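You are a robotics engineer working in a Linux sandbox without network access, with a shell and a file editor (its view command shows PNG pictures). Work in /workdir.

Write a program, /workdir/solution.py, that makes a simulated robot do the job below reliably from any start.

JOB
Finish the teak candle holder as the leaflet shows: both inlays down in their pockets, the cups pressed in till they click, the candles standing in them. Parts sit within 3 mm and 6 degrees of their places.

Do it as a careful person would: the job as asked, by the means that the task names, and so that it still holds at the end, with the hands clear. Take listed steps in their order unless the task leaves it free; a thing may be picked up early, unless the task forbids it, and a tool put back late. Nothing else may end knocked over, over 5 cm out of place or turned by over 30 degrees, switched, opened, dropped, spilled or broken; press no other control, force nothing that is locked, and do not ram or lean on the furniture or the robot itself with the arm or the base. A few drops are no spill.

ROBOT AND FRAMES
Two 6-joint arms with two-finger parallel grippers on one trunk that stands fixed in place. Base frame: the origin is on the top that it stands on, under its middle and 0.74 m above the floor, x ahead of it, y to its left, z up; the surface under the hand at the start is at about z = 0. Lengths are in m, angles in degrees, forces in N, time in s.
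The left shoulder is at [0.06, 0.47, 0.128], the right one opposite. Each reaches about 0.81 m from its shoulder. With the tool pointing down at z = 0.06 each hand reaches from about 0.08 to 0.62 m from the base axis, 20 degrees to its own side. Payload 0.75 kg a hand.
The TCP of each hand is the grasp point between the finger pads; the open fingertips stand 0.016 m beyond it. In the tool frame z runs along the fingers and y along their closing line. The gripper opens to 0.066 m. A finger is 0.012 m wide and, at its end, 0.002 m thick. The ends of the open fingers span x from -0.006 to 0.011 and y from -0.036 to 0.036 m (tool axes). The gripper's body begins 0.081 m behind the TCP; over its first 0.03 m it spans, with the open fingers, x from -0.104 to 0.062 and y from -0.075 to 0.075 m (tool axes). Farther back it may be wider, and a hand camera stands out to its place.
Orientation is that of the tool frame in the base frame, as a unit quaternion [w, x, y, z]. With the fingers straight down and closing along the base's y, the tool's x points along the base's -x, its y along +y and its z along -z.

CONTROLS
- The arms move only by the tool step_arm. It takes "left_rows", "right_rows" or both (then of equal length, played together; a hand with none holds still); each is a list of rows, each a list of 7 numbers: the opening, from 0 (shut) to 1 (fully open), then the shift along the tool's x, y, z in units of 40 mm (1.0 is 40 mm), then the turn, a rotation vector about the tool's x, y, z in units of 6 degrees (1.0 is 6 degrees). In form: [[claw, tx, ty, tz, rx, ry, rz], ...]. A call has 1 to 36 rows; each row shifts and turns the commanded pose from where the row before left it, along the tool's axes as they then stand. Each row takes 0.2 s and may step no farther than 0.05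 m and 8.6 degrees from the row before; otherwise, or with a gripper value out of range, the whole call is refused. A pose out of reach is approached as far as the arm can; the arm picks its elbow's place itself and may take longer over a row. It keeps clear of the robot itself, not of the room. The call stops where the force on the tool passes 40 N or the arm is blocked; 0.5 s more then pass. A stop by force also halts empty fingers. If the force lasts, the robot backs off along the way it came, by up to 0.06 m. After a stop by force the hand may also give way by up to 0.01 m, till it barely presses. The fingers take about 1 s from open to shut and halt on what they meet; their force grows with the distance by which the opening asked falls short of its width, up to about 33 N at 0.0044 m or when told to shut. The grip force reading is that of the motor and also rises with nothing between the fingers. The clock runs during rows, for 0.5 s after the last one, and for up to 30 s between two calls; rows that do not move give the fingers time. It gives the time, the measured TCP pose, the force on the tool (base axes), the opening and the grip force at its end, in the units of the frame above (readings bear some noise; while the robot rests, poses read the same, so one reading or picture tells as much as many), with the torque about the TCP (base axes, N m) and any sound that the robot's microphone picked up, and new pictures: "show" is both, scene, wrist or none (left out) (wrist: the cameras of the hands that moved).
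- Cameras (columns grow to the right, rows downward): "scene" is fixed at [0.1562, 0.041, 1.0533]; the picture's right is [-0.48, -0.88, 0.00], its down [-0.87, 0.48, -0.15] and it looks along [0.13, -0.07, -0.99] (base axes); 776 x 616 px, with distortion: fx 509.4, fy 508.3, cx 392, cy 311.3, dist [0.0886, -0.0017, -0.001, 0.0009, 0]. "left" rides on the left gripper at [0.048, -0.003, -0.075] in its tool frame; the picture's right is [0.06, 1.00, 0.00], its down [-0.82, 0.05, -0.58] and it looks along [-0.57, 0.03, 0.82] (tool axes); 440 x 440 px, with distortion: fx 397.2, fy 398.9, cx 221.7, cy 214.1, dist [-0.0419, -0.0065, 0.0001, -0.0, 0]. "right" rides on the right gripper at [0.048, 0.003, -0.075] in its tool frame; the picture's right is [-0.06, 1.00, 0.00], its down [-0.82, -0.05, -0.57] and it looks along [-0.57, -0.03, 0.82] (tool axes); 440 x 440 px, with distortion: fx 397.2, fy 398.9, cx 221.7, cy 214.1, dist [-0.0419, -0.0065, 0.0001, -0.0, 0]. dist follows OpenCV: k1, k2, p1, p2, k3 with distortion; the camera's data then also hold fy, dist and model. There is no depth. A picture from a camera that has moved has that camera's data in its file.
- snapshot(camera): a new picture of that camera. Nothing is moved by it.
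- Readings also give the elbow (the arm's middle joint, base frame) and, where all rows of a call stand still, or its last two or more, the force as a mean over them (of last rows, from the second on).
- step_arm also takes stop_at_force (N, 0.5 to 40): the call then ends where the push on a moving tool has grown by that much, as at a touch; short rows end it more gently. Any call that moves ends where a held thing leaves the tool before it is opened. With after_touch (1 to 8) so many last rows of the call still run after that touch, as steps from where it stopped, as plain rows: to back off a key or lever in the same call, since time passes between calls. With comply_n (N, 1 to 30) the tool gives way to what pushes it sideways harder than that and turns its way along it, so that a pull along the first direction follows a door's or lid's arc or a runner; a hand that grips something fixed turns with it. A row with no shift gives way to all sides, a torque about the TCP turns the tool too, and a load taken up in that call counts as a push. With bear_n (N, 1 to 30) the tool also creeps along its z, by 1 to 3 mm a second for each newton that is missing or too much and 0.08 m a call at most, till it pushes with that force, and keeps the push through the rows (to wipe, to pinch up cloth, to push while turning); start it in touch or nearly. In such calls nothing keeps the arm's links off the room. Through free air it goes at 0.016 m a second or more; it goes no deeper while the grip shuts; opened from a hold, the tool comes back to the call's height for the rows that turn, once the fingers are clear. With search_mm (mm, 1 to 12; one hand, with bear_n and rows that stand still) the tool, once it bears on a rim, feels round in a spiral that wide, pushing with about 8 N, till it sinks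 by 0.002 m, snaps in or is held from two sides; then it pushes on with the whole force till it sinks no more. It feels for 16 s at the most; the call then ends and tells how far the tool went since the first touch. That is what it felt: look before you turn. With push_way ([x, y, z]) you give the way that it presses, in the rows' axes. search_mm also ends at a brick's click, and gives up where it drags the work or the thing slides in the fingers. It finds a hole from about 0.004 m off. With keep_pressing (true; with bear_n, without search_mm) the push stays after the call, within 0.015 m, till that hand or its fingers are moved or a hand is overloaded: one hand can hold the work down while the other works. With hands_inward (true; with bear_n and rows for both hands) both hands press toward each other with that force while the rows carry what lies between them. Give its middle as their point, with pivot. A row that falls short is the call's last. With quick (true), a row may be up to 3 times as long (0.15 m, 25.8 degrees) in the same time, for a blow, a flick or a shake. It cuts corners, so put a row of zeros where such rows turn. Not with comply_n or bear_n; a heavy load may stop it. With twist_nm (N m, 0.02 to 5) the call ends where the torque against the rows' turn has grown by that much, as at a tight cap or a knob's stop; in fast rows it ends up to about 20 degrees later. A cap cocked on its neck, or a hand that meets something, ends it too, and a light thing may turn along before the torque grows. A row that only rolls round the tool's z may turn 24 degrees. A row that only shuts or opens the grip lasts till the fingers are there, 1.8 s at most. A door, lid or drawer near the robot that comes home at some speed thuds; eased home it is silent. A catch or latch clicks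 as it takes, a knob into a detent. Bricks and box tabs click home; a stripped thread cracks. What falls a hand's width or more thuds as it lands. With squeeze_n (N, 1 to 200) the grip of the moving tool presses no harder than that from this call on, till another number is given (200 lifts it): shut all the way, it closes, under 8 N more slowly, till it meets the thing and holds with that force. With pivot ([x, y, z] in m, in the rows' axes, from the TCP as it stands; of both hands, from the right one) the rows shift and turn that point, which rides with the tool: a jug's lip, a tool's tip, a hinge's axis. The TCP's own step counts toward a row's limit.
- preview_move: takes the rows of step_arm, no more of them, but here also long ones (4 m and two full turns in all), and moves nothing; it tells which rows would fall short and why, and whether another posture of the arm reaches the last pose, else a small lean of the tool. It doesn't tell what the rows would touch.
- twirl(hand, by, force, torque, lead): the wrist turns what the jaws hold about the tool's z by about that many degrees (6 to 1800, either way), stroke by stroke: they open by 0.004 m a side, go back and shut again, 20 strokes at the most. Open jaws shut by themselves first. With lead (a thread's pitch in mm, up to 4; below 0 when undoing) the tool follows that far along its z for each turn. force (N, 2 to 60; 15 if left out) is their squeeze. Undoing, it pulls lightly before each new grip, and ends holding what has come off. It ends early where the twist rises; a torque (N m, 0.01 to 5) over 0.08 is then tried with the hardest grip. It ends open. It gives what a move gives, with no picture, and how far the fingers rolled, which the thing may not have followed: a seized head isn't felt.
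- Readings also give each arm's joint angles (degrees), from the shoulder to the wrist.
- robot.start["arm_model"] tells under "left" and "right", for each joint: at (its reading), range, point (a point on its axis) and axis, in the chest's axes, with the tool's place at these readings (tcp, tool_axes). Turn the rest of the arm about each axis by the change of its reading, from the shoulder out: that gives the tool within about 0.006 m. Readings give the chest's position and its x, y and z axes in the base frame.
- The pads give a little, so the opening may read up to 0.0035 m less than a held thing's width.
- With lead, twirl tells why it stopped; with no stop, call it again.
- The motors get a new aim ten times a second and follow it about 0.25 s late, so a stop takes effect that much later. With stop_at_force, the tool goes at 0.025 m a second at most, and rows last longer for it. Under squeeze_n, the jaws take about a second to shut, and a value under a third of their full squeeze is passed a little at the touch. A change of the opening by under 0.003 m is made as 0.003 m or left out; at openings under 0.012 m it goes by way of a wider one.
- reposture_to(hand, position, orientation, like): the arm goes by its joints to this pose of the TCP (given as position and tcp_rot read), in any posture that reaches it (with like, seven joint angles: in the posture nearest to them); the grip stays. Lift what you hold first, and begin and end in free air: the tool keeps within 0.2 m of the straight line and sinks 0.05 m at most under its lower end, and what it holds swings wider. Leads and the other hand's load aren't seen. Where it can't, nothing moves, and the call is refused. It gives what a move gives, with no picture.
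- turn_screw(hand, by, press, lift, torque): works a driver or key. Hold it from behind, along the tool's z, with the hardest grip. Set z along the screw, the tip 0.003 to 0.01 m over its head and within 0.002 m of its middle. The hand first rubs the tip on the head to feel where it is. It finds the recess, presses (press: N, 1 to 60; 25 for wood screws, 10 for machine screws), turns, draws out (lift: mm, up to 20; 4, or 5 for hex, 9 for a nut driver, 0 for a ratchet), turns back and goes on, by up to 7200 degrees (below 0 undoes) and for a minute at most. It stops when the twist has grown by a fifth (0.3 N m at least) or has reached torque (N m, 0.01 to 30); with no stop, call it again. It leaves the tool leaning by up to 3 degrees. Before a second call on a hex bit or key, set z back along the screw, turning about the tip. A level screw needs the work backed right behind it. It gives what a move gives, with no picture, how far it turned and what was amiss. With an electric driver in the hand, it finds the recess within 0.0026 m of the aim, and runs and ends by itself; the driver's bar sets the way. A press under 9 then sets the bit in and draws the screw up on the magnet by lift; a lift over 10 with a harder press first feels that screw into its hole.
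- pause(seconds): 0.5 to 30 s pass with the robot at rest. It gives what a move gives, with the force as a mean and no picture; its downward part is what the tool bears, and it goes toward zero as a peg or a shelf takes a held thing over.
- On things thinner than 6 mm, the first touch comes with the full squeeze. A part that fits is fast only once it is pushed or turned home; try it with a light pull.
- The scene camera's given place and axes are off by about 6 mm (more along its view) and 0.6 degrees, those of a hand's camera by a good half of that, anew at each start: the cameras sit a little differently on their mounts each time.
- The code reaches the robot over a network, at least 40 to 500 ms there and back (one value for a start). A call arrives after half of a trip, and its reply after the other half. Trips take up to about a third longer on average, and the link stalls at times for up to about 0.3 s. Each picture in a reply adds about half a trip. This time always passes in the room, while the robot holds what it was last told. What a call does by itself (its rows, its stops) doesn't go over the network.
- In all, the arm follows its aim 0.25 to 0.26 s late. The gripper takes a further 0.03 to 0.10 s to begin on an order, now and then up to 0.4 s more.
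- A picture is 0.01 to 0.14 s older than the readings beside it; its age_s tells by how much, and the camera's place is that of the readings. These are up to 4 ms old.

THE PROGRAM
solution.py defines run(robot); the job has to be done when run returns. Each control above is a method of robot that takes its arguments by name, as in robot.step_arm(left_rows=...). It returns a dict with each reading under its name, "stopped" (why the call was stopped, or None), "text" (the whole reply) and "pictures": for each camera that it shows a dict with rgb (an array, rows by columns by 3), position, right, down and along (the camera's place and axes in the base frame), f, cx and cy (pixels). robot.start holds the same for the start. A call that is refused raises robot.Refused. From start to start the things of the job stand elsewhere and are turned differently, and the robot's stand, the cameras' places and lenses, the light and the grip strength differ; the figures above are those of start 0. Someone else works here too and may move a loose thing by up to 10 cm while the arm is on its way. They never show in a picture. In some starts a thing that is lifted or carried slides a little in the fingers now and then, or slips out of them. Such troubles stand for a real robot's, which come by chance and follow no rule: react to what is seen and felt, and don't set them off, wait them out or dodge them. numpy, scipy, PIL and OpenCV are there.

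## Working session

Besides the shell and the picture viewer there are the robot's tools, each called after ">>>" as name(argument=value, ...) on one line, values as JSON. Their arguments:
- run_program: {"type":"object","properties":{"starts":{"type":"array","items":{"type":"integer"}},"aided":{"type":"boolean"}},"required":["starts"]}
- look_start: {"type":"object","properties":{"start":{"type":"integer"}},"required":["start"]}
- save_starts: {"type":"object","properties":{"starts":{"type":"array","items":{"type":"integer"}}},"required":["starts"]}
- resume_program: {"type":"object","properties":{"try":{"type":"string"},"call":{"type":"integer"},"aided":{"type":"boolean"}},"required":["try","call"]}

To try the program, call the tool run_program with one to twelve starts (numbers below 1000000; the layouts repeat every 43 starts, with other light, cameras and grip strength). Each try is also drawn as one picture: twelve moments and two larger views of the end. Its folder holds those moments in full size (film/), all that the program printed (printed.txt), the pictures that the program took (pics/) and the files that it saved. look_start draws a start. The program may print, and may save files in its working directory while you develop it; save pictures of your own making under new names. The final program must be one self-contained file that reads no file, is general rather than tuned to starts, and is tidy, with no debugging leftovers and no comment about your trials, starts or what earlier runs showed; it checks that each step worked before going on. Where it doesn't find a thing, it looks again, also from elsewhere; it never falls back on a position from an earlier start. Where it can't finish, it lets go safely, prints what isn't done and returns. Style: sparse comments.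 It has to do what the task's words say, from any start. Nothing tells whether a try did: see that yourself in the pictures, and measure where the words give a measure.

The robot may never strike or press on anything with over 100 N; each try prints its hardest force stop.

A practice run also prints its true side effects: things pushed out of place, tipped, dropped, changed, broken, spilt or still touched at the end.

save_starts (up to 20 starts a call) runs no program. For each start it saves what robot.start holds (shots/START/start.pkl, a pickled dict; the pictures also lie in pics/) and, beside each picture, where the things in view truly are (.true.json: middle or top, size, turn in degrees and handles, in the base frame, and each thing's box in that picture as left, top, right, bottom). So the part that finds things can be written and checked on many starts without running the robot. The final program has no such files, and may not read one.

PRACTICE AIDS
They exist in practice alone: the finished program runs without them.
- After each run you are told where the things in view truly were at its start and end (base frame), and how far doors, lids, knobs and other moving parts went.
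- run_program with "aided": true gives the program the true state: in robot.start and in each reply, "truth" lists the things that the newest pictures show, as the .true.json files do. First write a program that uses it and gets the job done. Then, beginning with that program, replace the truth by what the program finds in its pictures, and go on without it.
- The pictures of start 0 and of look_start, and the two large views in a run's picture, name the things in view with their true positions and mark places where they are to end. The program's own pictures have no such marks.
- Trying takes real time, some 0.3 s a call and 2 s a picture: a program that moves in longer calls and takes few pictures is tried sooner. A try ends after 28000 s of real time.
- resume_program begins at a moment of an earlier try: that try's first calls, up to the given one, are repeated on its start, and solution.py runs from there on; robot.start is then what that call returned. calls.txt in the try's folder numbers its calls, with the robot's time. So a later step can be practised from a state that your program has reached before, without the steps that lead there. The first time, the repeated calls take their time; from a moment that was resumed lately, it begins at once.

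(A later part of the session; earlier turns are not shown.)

View /workdir/pics/m0.png

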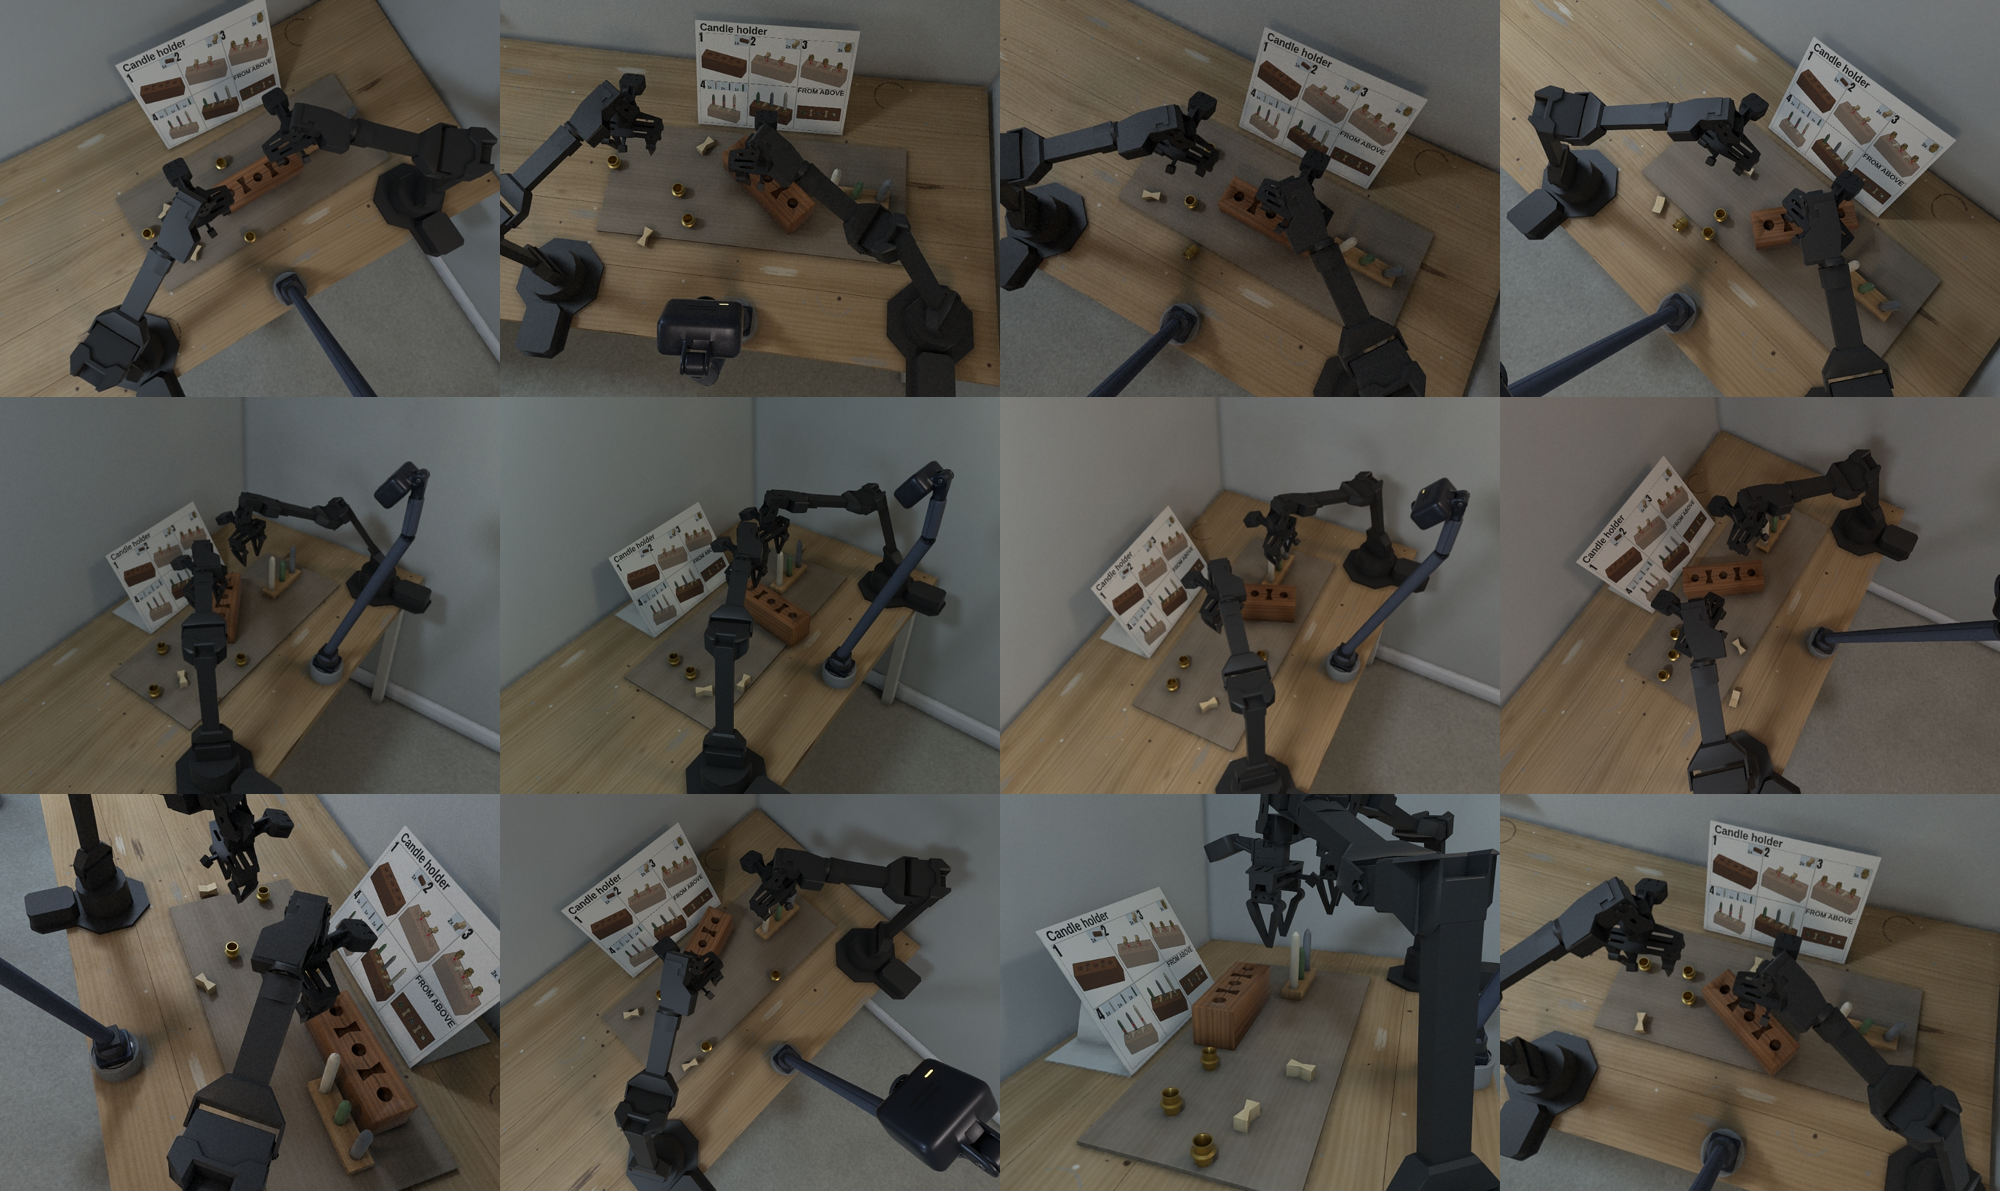

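View /workdir/pics/m1.png

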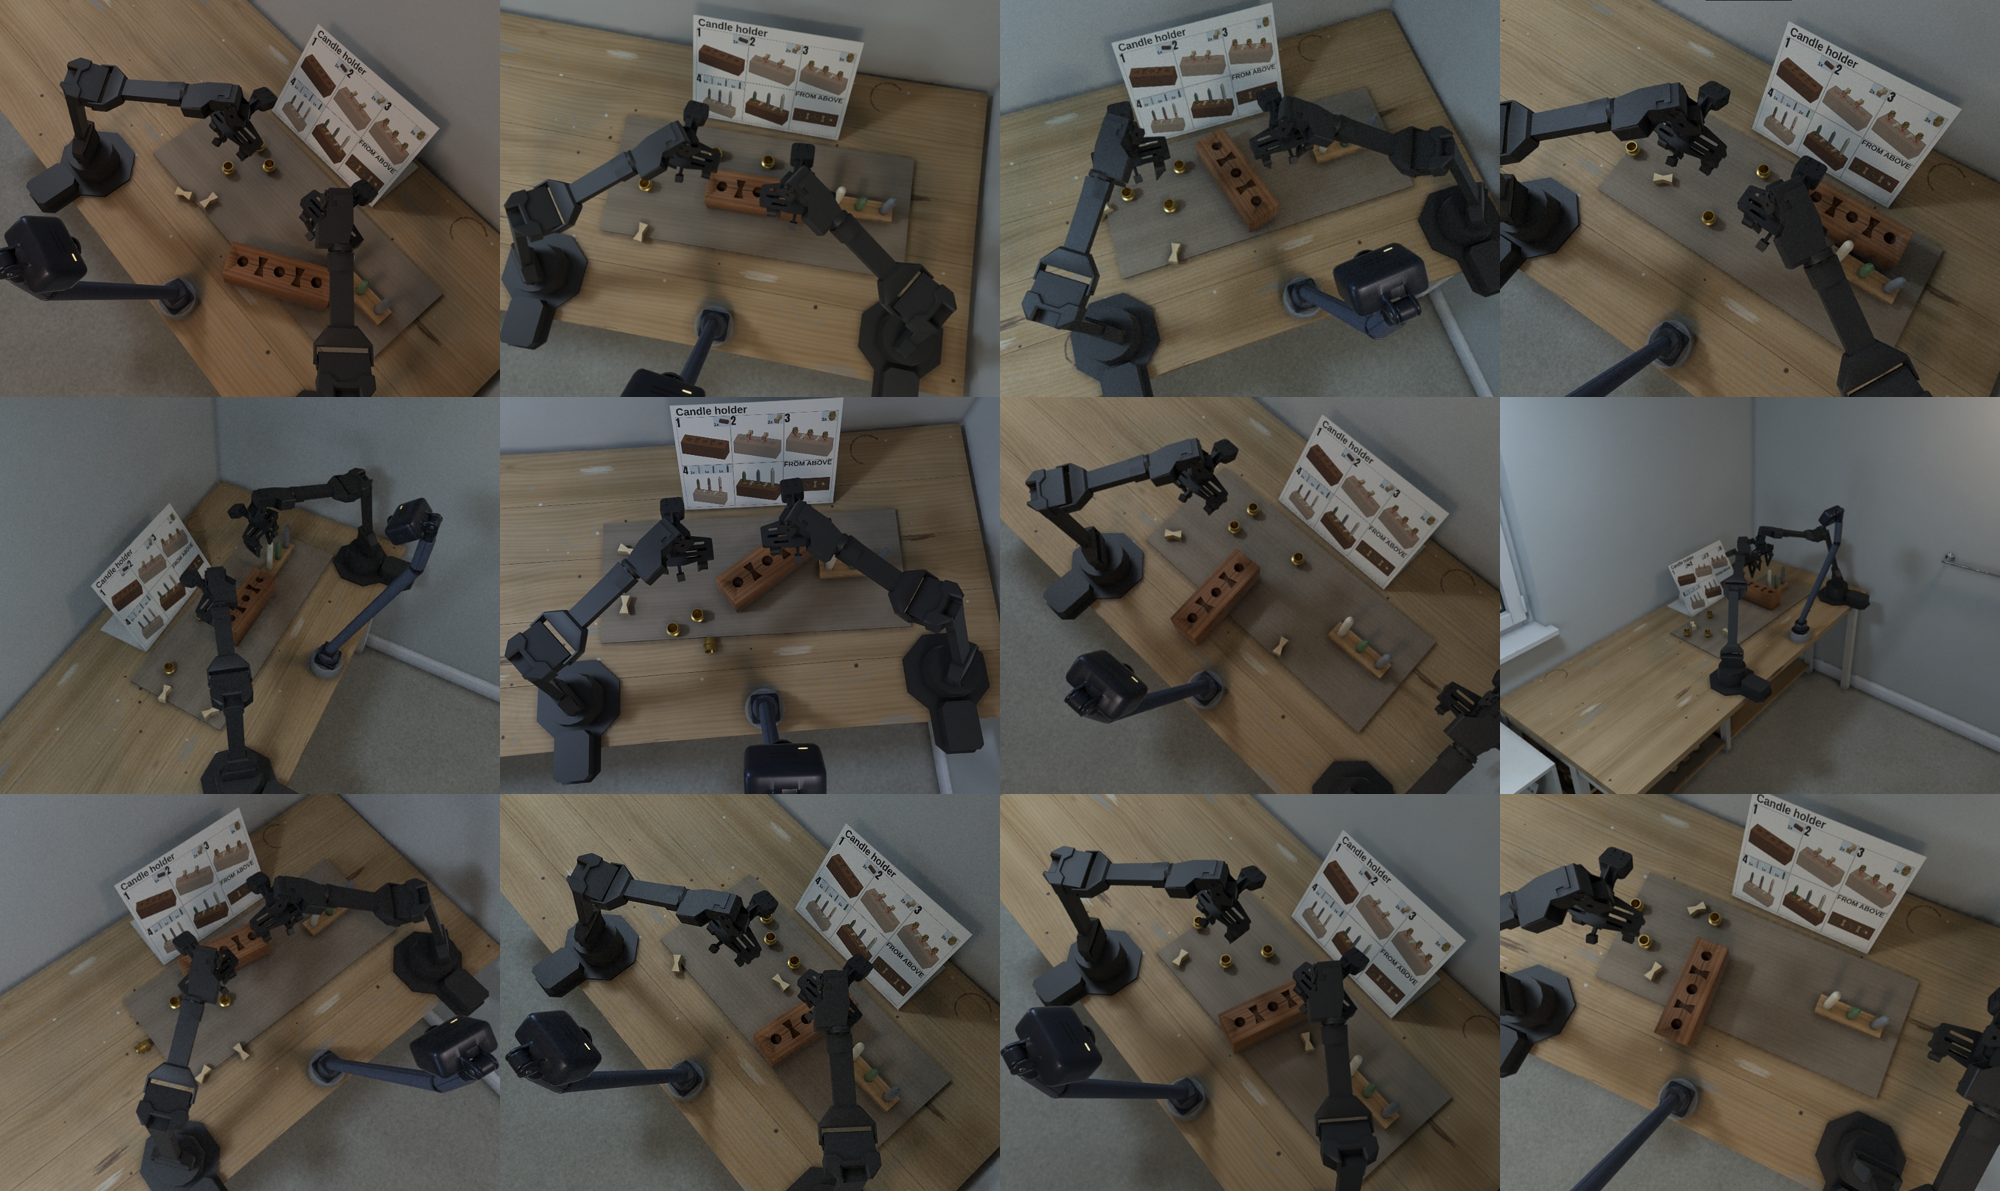

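View /workdir/pics/m2.png

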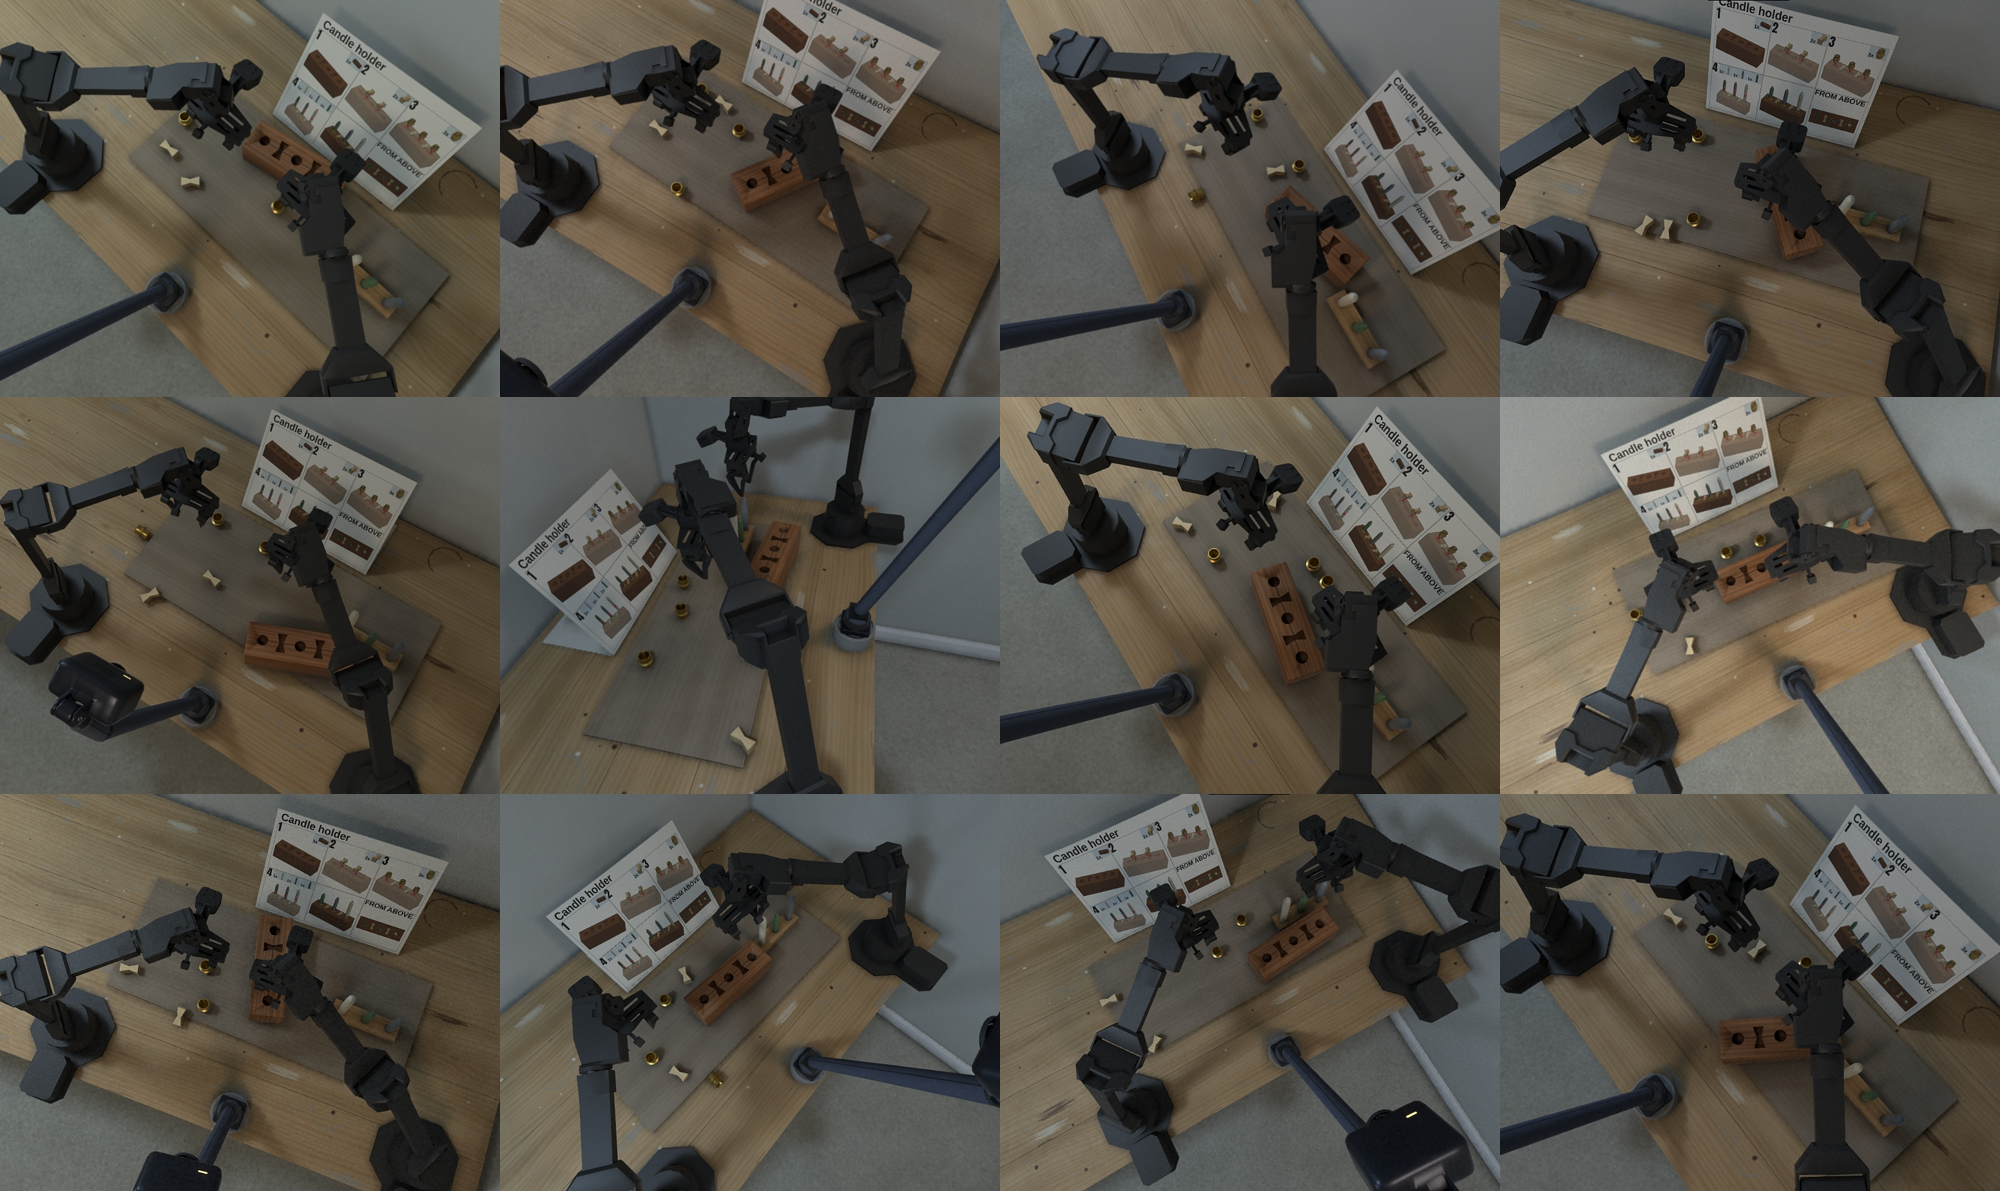

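View /workdir/pics/m3.png

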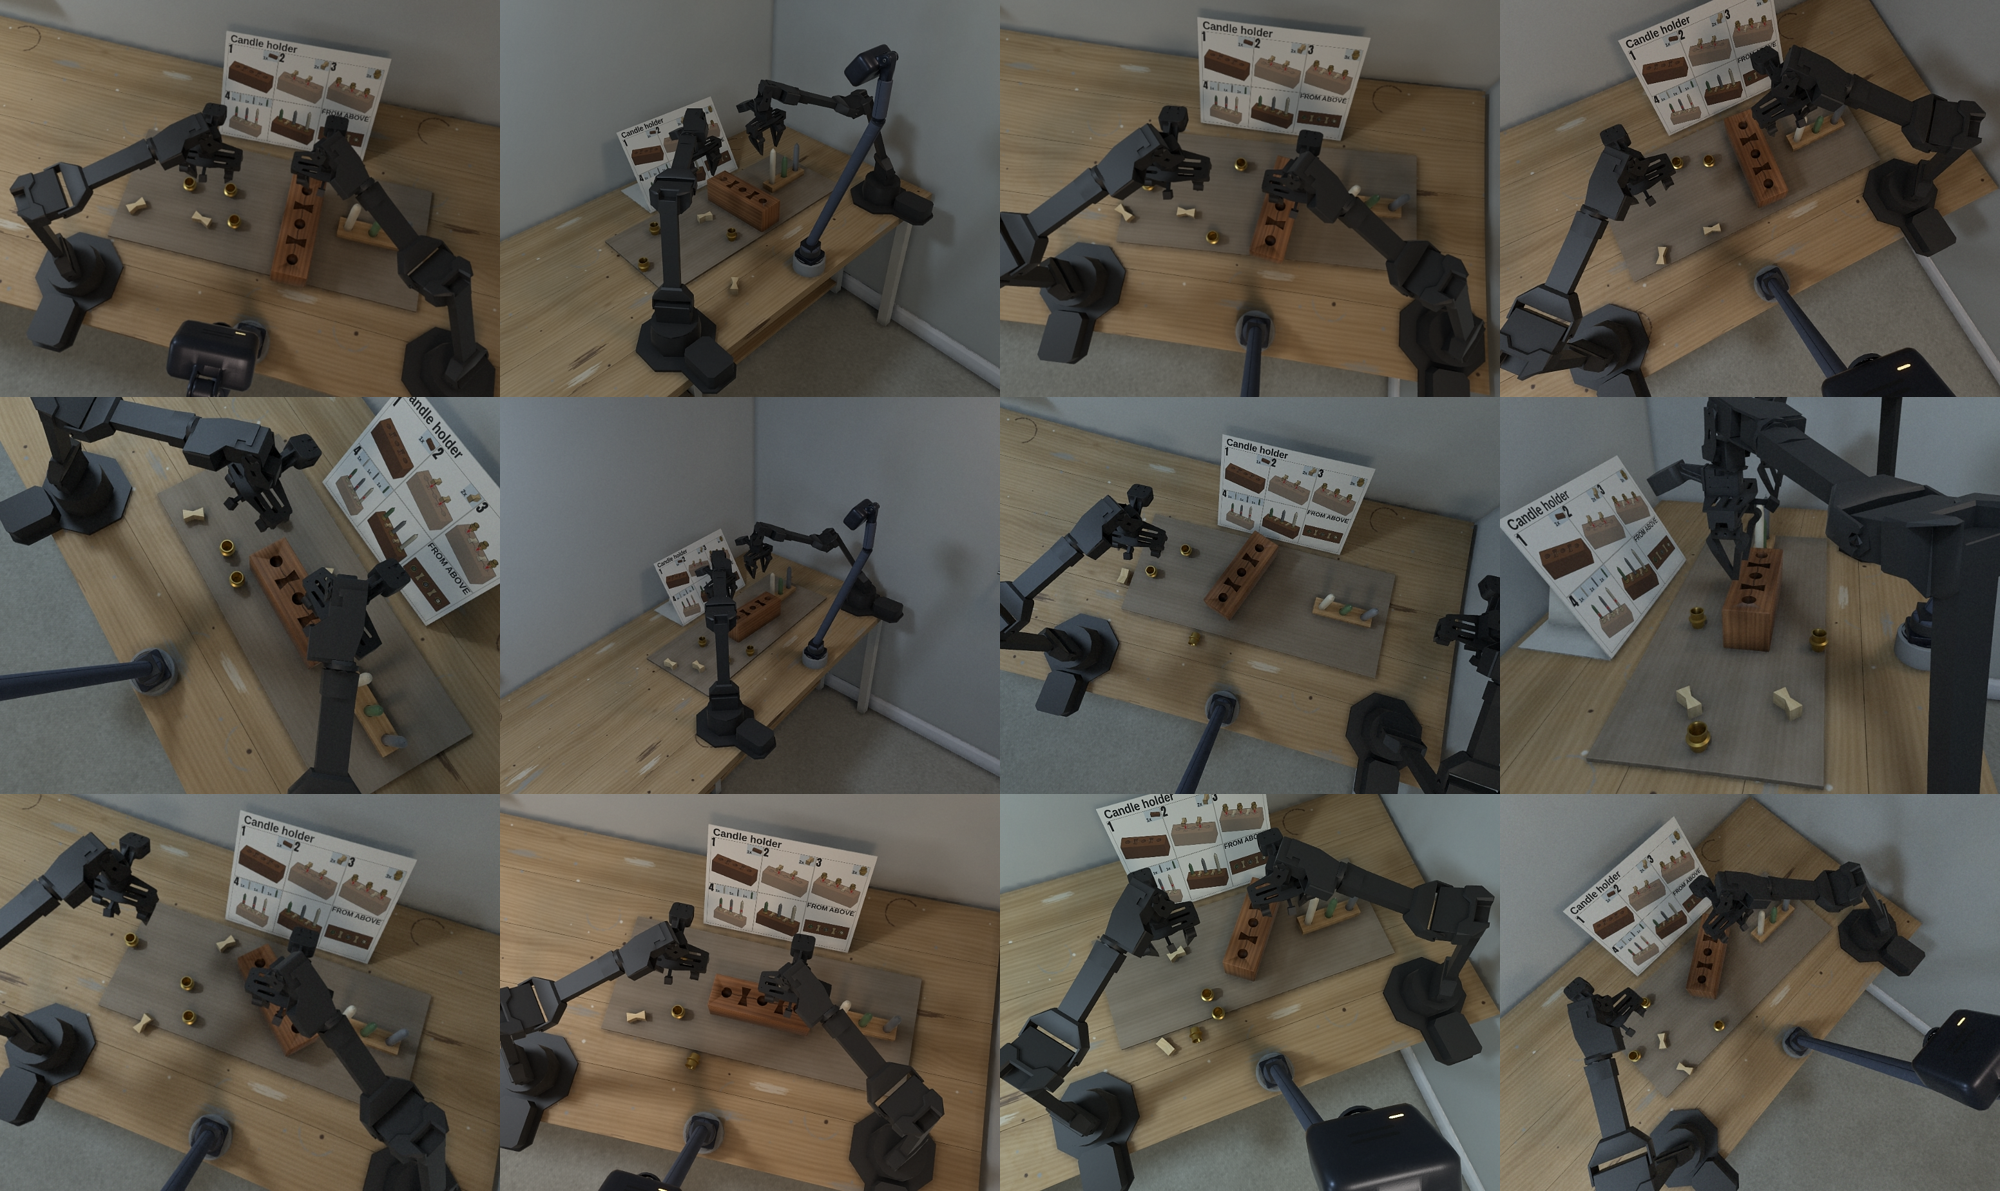

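```bash
cd /workdir; python3 - <<'E'
import json,pickle,numpy as np
for i in range(43):
    T={}
    for c in ('scene','left','right'):
        for t in json.load(open(f'shots/{i}/pics/000_{c}.true.json'))['things']: T[(t['name'],tuple(t['centre']))]=t
    s=pickle.load(open(f'shots/{i}/start.pkl','rb'))
    p=s['pictures']['scene']
    print(i,p['position'].round(2),p['rgb'].shape[:2],p['f'],p.get('model'),[ (t['name'][:5],t['centre'],t['tilt'],t['yaw']) for t in T.values() if t['tilt'] or t['foot_top_z'][0]<0.005 and t['size'][0]<.1], len(T), s['pictures']['left']['f'], s['pictures']['left']['rgb'].shape)
E
```

```text
0 [0.16 0.04 1.05] (616, 776) 509.4 radial [] 11 397.2 (440, 440, 3)
1 [-0.2  -0.07  1.35] (616, 776) 814.5 radial [('butte', [0.192, 0.273, 0.02], 21, 70.0)] 11 397.2 (440, 440, 3)
2 [ 0.12 -0.14  1.06] (616, 776) 598.8 radial [('brass', [0.171, 0.074, 0.017], 77, -135.0)] 11 397.2 (440, 440, 3)
3 [ 0.11 -0.16  1.07] (616, 776) 602.0 radial [('butte', [0.166, 0.252, 0.012], 90, 118.0), ('brass', [0.169, 0.166, 0.017], 77, 124.0)] 11 397.2 (440, 440, 3)
4 [-0.48  1.02  1.25] (616, 776) 814.5 radial [] 10 397.2 (440, 440, 3)
5 [-0.43  1.    1.24] (616, 776) 814.5 radial [] 11 397.2 (440, 440, 3)
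6 [-0.19  0.95  1.39] (616, 776) 814.5 radial [] 11 397.2 (440, 440, 3)
7 [0.12 0.28 1.03] (616, 776) 467.1 radial [('butte', [0.169, 0.3, 0.012], 90, -168.0)] 11 397.2 (440, 440, 3)
8 [ 0.12 -0.5   0.89] (616, 776) 710.6 radial [('butte', [0.321, 0.423, 0.012], 90, 85.0)] 11 397.2 (440, 440, 3)
9 [0.05 0.11 1.05] (616, 776) 480.1 radial [] 11 397.2 (440, 440, 3)
10 [0.12 0.82 0.49] (616, 776) 716.5 radial [] 11 397.2 (440, 440, 3)
11 [-0.   -0.07  1.01] (616, 776) 613.6 radial [] 11 397.2 (440, 440, 3)
12 [-0.04 -0.35  1.37] (616, 776) 814.5 radial [('butte', [0.194, 0.226, 0.019], 22, 28.0)] 11 397.2 (440, 440, 3)
13 [-0.01 -0.11  1.4 ] (616, 776) 814.5 radial [] 11 397.2 (440, 440, 3)
14 [-0.22  0.21  1.35] (616, 776) 814.5 radial [('butte', [0.388, 0.427, 0.02], 19, 20.0)] 11 397.2 (440, 440, 3)
15 [ 0.08 -0.17  1.03] (616, 776) 649.0 radial [] 11 397.2 (440, 440, 3)
16 [-0.22  0.88  1.5 ] (616, 776) 814.5 radial [] 11 397.2 (440, 440, 3)
17 [-0.08  0.03  1.38] (616, 776) 814.5 radial [('brass', [0.175, 0.13, 0.017], 76, -79.0)] 11 397.2 (440, 440, 3)
18 [-0.07 -0.23  1.44] (616, 776) 814.5 radial [] 10 397.2 (440, 440, 3)
19 [-1.14  1.89  1.54] (616, 776) 814.5 radial [] 11 397.2 (440, 440, 3)
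20 [-0.07  0.32  1.36] (616, 776) 729.4 radial [('butte', [0.193, 0.162, 0.019], 18, 93.0), ('brass', [0.382, 0.377, 0.017], 76, 14.0)] 11 397.2 (440, 440, 3)
21 [-0.03 -0.3   1.39] (616, 776) 814.5 radial [('butte', [0.19, 0.277, 0.019], 17, -48.0)] 11 397.2 (440, 440, 3)
22 [-0.06 -0.33  1.34] (616, 776) 814.5 radial [] 11 397.2 (440, 440, 3)
23 [ 0.11 -0.16  1.1 ] (616, 776) 625.7 radial [] 10 397.2 (440, 440, 3)
24 [ 0.12 -0.17  1.05] (616, 776) 627.9 radial [] 11 397.2 (440, 440, 3)
25 [ 0.07 -0.13  1.02] (616, 776) 600.4 radial [] 10 397.2 (440, 440, 3)
26 [ 0.13 -0.16  1.07] (616, 776) 621.0 radial [('brass', [0.179, 0.257, 0.017], 73, 88.0)] 11 397.2 (440, 440, 3)
27 [ 0.04 -0.05  1.05] (616, 776) 645.6 radial [] 11 397.2 (440, 440, 3)
28 [-0.14 -0.24  1.35] (616, 776) 814.5 radial [('butte', [0.185, 0.286, 0.017], 13, -121.0), ('brass', [0.334, 0.424, 0.017], 77, 146.0)] 11 397.2 (440, 440, 3)
29 [0.1  0.68 0.78] (616, 776) 597.6 radial [] 10 397.2 (440, 440, 3)
30 [ 0.11 -0.18  1.06] (616, 776) 667.0 radial [] 11 397.2 (440, 440, 3)
31 [0.14 0.07 1.06] (616, 776) 541.5 radial [] 11 397.2 (440, 440, 3)
32 [-0.01 -0.04  1.4 ] (616, 776) 814.5 radial [('butte', [0.187, 0.216, 0.02], 22, 91.0)] 11 397.2 (440, 440, 3)
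33 [0.03 0.21 0.97] (616, 776) 509.5 radial [('brass', [0.171, 0.204, 0.017], 77, -92.0)] 11 397.2 (440, 440, 3)
34 [0.05 0.09 1.07] (616, 776) 524.0 radial [] 11 397.2 (440, 440, 3)
35 [ 0.13 -0.19  1.06] (616, 776) 666.6 radial [] 11 397.2 (440, 440, 3)
36 [-0.18 -0.07  1.33] (616, 776) 814.5 radial [] 11 397.2 (440, 440, 3)
37 [-0.74  0.98  1.14] (616, 776) 814.5 radial [('butte', [0.09, 0.232, 0.012], 0, 44.0)] 11 397.2 (440, 440, 3)
38 [0.06 0.01 1.08] (616, 776) 607.0 radial [] 11 397.2 (440, 440, 3)
39 [0.04 0.05 1.04] (616, 776) 538.6 radial [] 11 397.2 (440, 440, 3)
40 [ 0.14 -0.19  1.06] (616, 776) 728.5 radial [] 11 397.2 (440, 440, 3)
41 [-0.82  1.4   1.43] (616, 776) 814.5 radial [] 11 397.2 (440, 440, 3)
42 [ 0.11 -0.07  1.12] (616, 776) 547.9 radial [('butte', [0.31, 0.423, 0.012], 90, -69.0), ('brass', [0.174, 0.144, 0.017], 77, 89.0)] 10 397.2 (440, 440, 3)
```

```bash
cd /workdir; python3 - <<'E'
import json
from PIL import Image
ids=[1,11,13,15,18,23,24,27,30,35,38,40]
W=Image.new('RGB',(4*500,3*420))
for j,i in enumerate(ids):
    T=json.load(open(f'shots/{i}/pics/000_scene.true.json'))['things']
    im=Image.open(f'shots/{i}/pics/000_scene.png')
    b=[t for t in T if 'leaflet' in t['name']]
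    if not b: 
        print(i,'no leaflet'); continue
    c=im.crop(b[0]['box']).resize((500,420),Image.LANCZOS).point(lambda v:min(255,v*1.7))
    W.paste(c,((j%4)*500,(j//4)*420))
W.save('pics/leaf.png')
W=Image.new('RGB',(4*440,3*440))
for j,i in enumerate([0,1,2,3,5,8]):
    for k,c in enumerate(['right','left']):
        im=Image.open(f'shots/{i}/pics/000_{c}.png').rotate(180).point(lambda v:min(255,v*1.5))
        n=2*j+1-k
        W.paste(im,((n%4)*440,(n//4)*440))
W.save('pics/hands.png')
E
```

```text
18 no leaflet
23 no leaflet
```

View /workdir/pics/leaf.png

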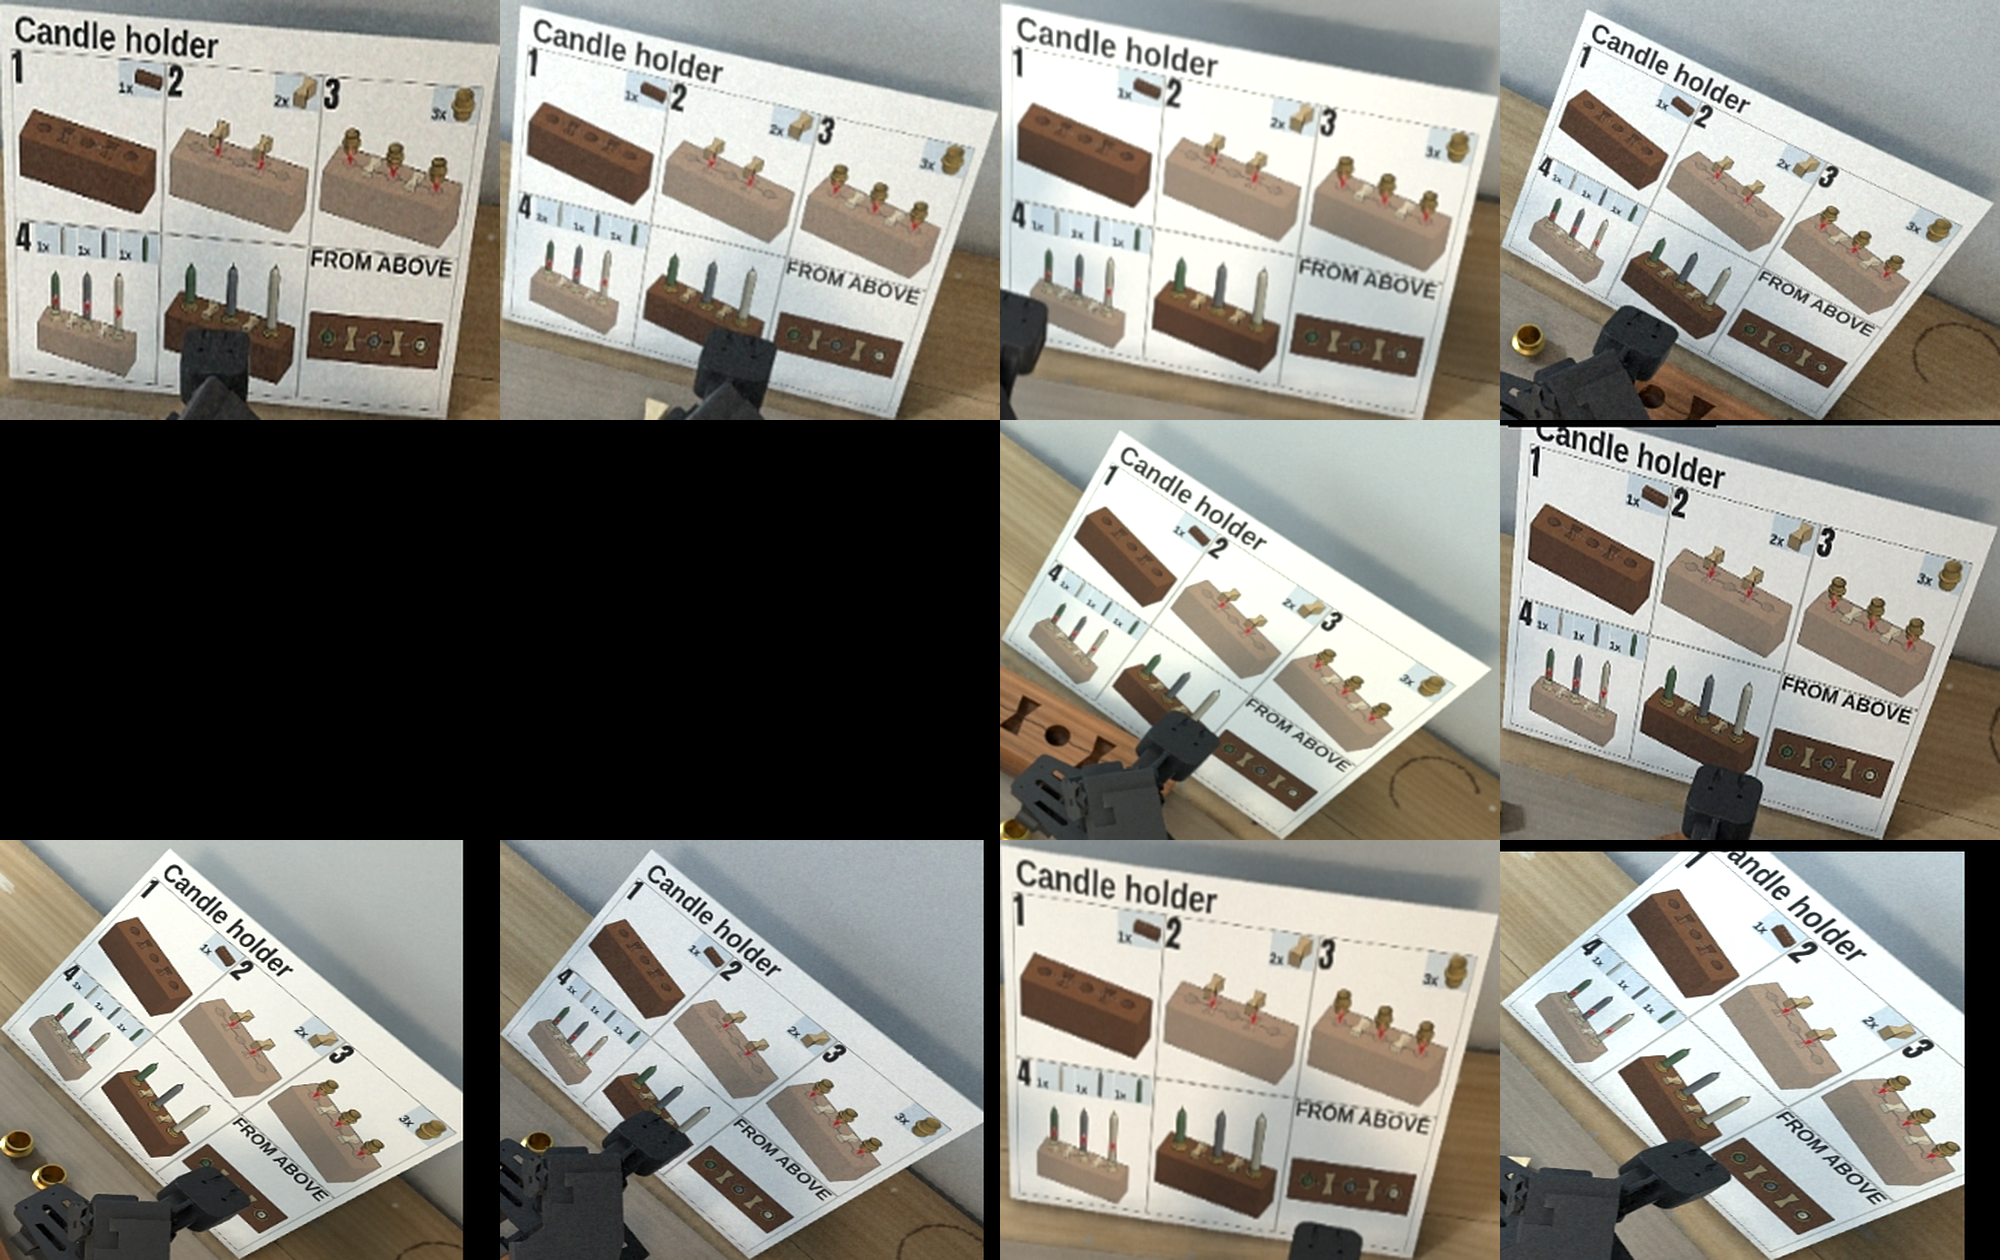

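View /workdir/pics/hands.png

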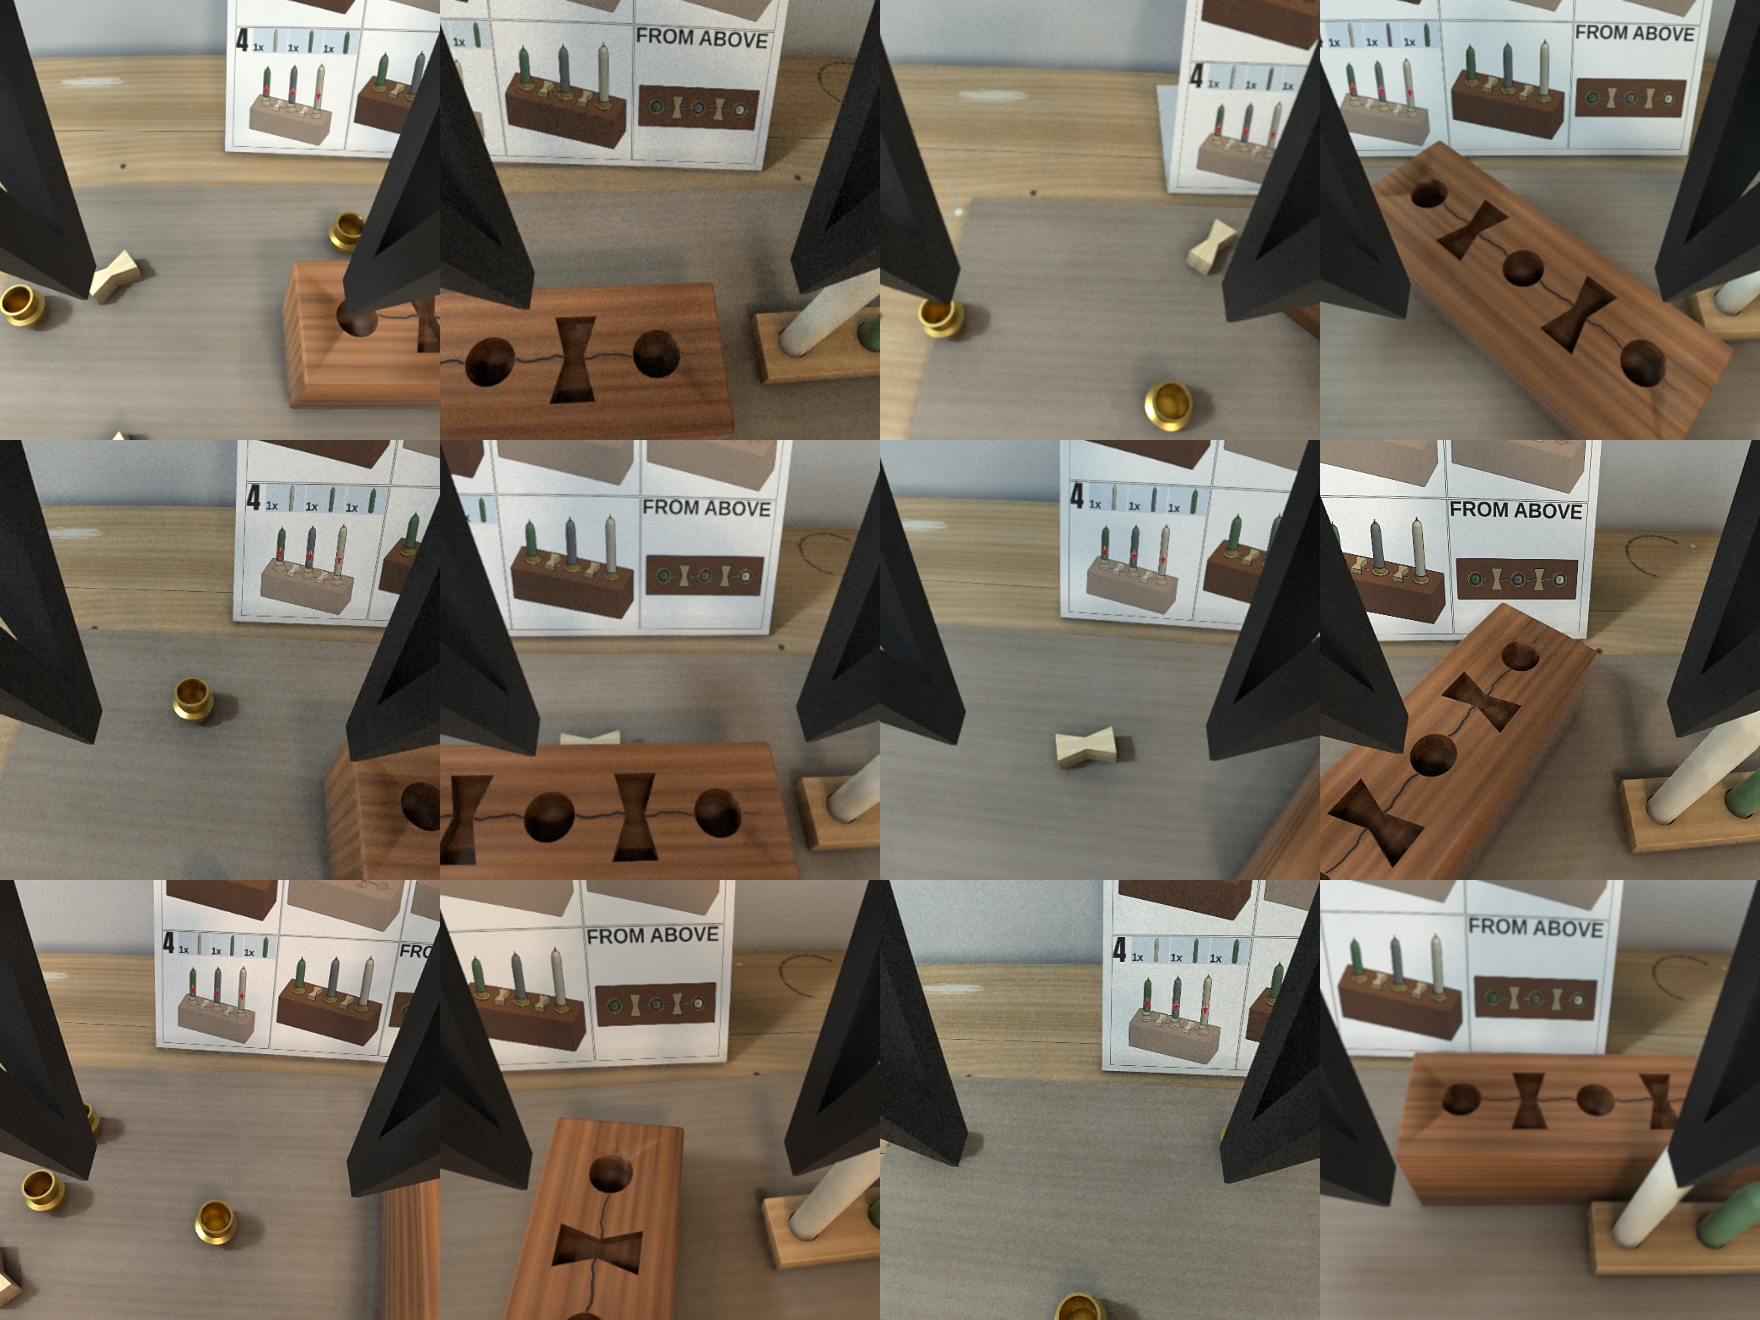

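```bash
mkdir -p /workdir/dev; cd /workdir; cat > dev/explib.py <<'E'
import numpy as np, pickle, os, time
from scipy.spatial.transform import Rotation as Rot
LOG=[]
def quatR(q): return Rot.from_quat([q[1],q[2],q[3],q[0]]).as_matrix()
def toolR(yaw,tilt=0.0):
    # yaw: direction (deg) in which the camera looks; tilt>0 leans the fingers that way
    D=np.diag([-1.0,1.0,-1.0])
    return Rot.from_euler('z',yaw,degrees=True).as_matrix()@Rot.from_euler('y',-tilt,degrees=True).as_matrix()@D
class Arm:
    def __init__(s,robot,side):
        s.r=robot; s.side=side; s.last=robot.start; s.claw=1.0
        s.cp,s.cR=s.pose()
    def pose(s,r=None):
        r=r or s.last
        return np.array(r[s.side+'_position']),quatR(r[s.side+'_tcp_rot'])
    def rows(s,p,R,step=0.03,turn=6.0):
        p=np.array(p,float)
        rv=Rot.from_matrix(s.cR.T@R).as_rotvec()
        n=int(max(1,np.ceil(np.linalg.norm(p-s.cp)/step),np.ceil(np.degrees(np.linalg.norm(rv))/turn)))
        out=[];Rk=s.cR
        for k in range(n):
            d=Rk.T@(p-s.cp)/n
            out.append([s.claw,*(d/0.04),*(np.degrees(rv)/n/6)])
            Rk=Rk@Rot.from_rotvec(rv/n).as_matrix()
        return out
    def go(s,p,R=None,step=0.03,turn=6.0,hold=0,tag='',**kw):
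        R=s.cR if R is None else R
        rows=s.rows(p,R,step,turn)+[[s.claw,0,0,0,0,0,0]]*hold
        for i in range(0,len(rows),36):
            k=dict(kw)
            if i+36<len(rows): k.pop('show',None)
            r=s.r.step_arm(**{s.side+'_rows':[[float(v) for v in x] for x in rows[i:i+36]]},**k)
        s.last=r; s.cp=np.array(p,float); s.cR=R
        mp,mR=s.pose()
        print(s.side,tag,'t',r['t'],'cmd',(s.cp*1000).round(1),'err mm',((mp-s.cp)*1000).round(1),'deg',np.degrees(Rot.from_matrix(mR@R.T).as_rotvec()).round(2),'F',r[s.side+'_ft_force'],'op',r[s.side+'_opening'],r['stopped'])
        LOG.append(dict(side=s.side,tag=tag,cp=s.cp,cR=s.cR,reply=r))
        return r
def save(name='log.pkl'):
    pickle.dump(LOG,open(name,'wb'))
E
cat > dev/e1.py <<'E'
def run(robot):
    print(os.getcwd(), os.listdir('.'))
    LOG.append(dict(side=None,tag='start',reply=robot.start))
    L=Arm(robot,'left'); R=Arm(robot,'right')
    r=R.go(R.cp,hold=2,tag='still'); print(r['text']); print(r.keys())
    r=R.go(R.cp,hold=2,tag='still')
    r=R.go(R.cp,hold=2,tag='still')
    r=L.go([0.30,0.25,0.2],toolR(0),show='wrist',hold=2); print(r['text'])
    for p,y,t in [([0.34,-0.10,0.25],0,0),([0.34,-0.075,0.25],0,-10),([0.34,-0.10,0.20],0,0),([0.34,-0.10,0.16],0,0),([0.333,-0.125,0.14],0,0),([0.333,-0.125,0.14],45,0),([0.333,-0.125,0.14],90,0),([0.333,-0.125,0.2],90,0),([0.333,-0.075,0.2],60,20),([0.333,-0.025,0.16],60,30),([0.333,0.02,0.16],60,45),([0.30,-0.1,0.26],0,0),([0.30,-0.30,0.26],0,0),([0.25,-0.34,0.2],0,20),([0.22,-0.34,0.15],0,45)]:
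        R.go(p,toolR(y,t),show='wrist',hold=2)
    for p,y,t in [([0.355,0.296,0.12],0,0),([0.355,0.296,0.07],0,0),([0.355,0.296,0.07],-30,30),([0.33,0.296,0.06],0,50),([0.39,0.223,0.1],-50,0),([0.39,0.223,0.06],-50,0),([0.3,0.1,0.2],-60,10),([0.333,0.02,0.16],-60,30)]:
        L.go(p,toolR(y,t),show='wrist',hold=2)
    r=robot.snapshot(camera='scene'); print(r['text'], r.keys())
    LOG.append(dict(side=None,tag='scene',reply=r))
    print(robot.preview_move(left_rows=[[1,0,-10,0,0,0,0]]))
    save()
E
cat dev/explib.py dev/e1.py > solution.py
```

```text
(no output)
```

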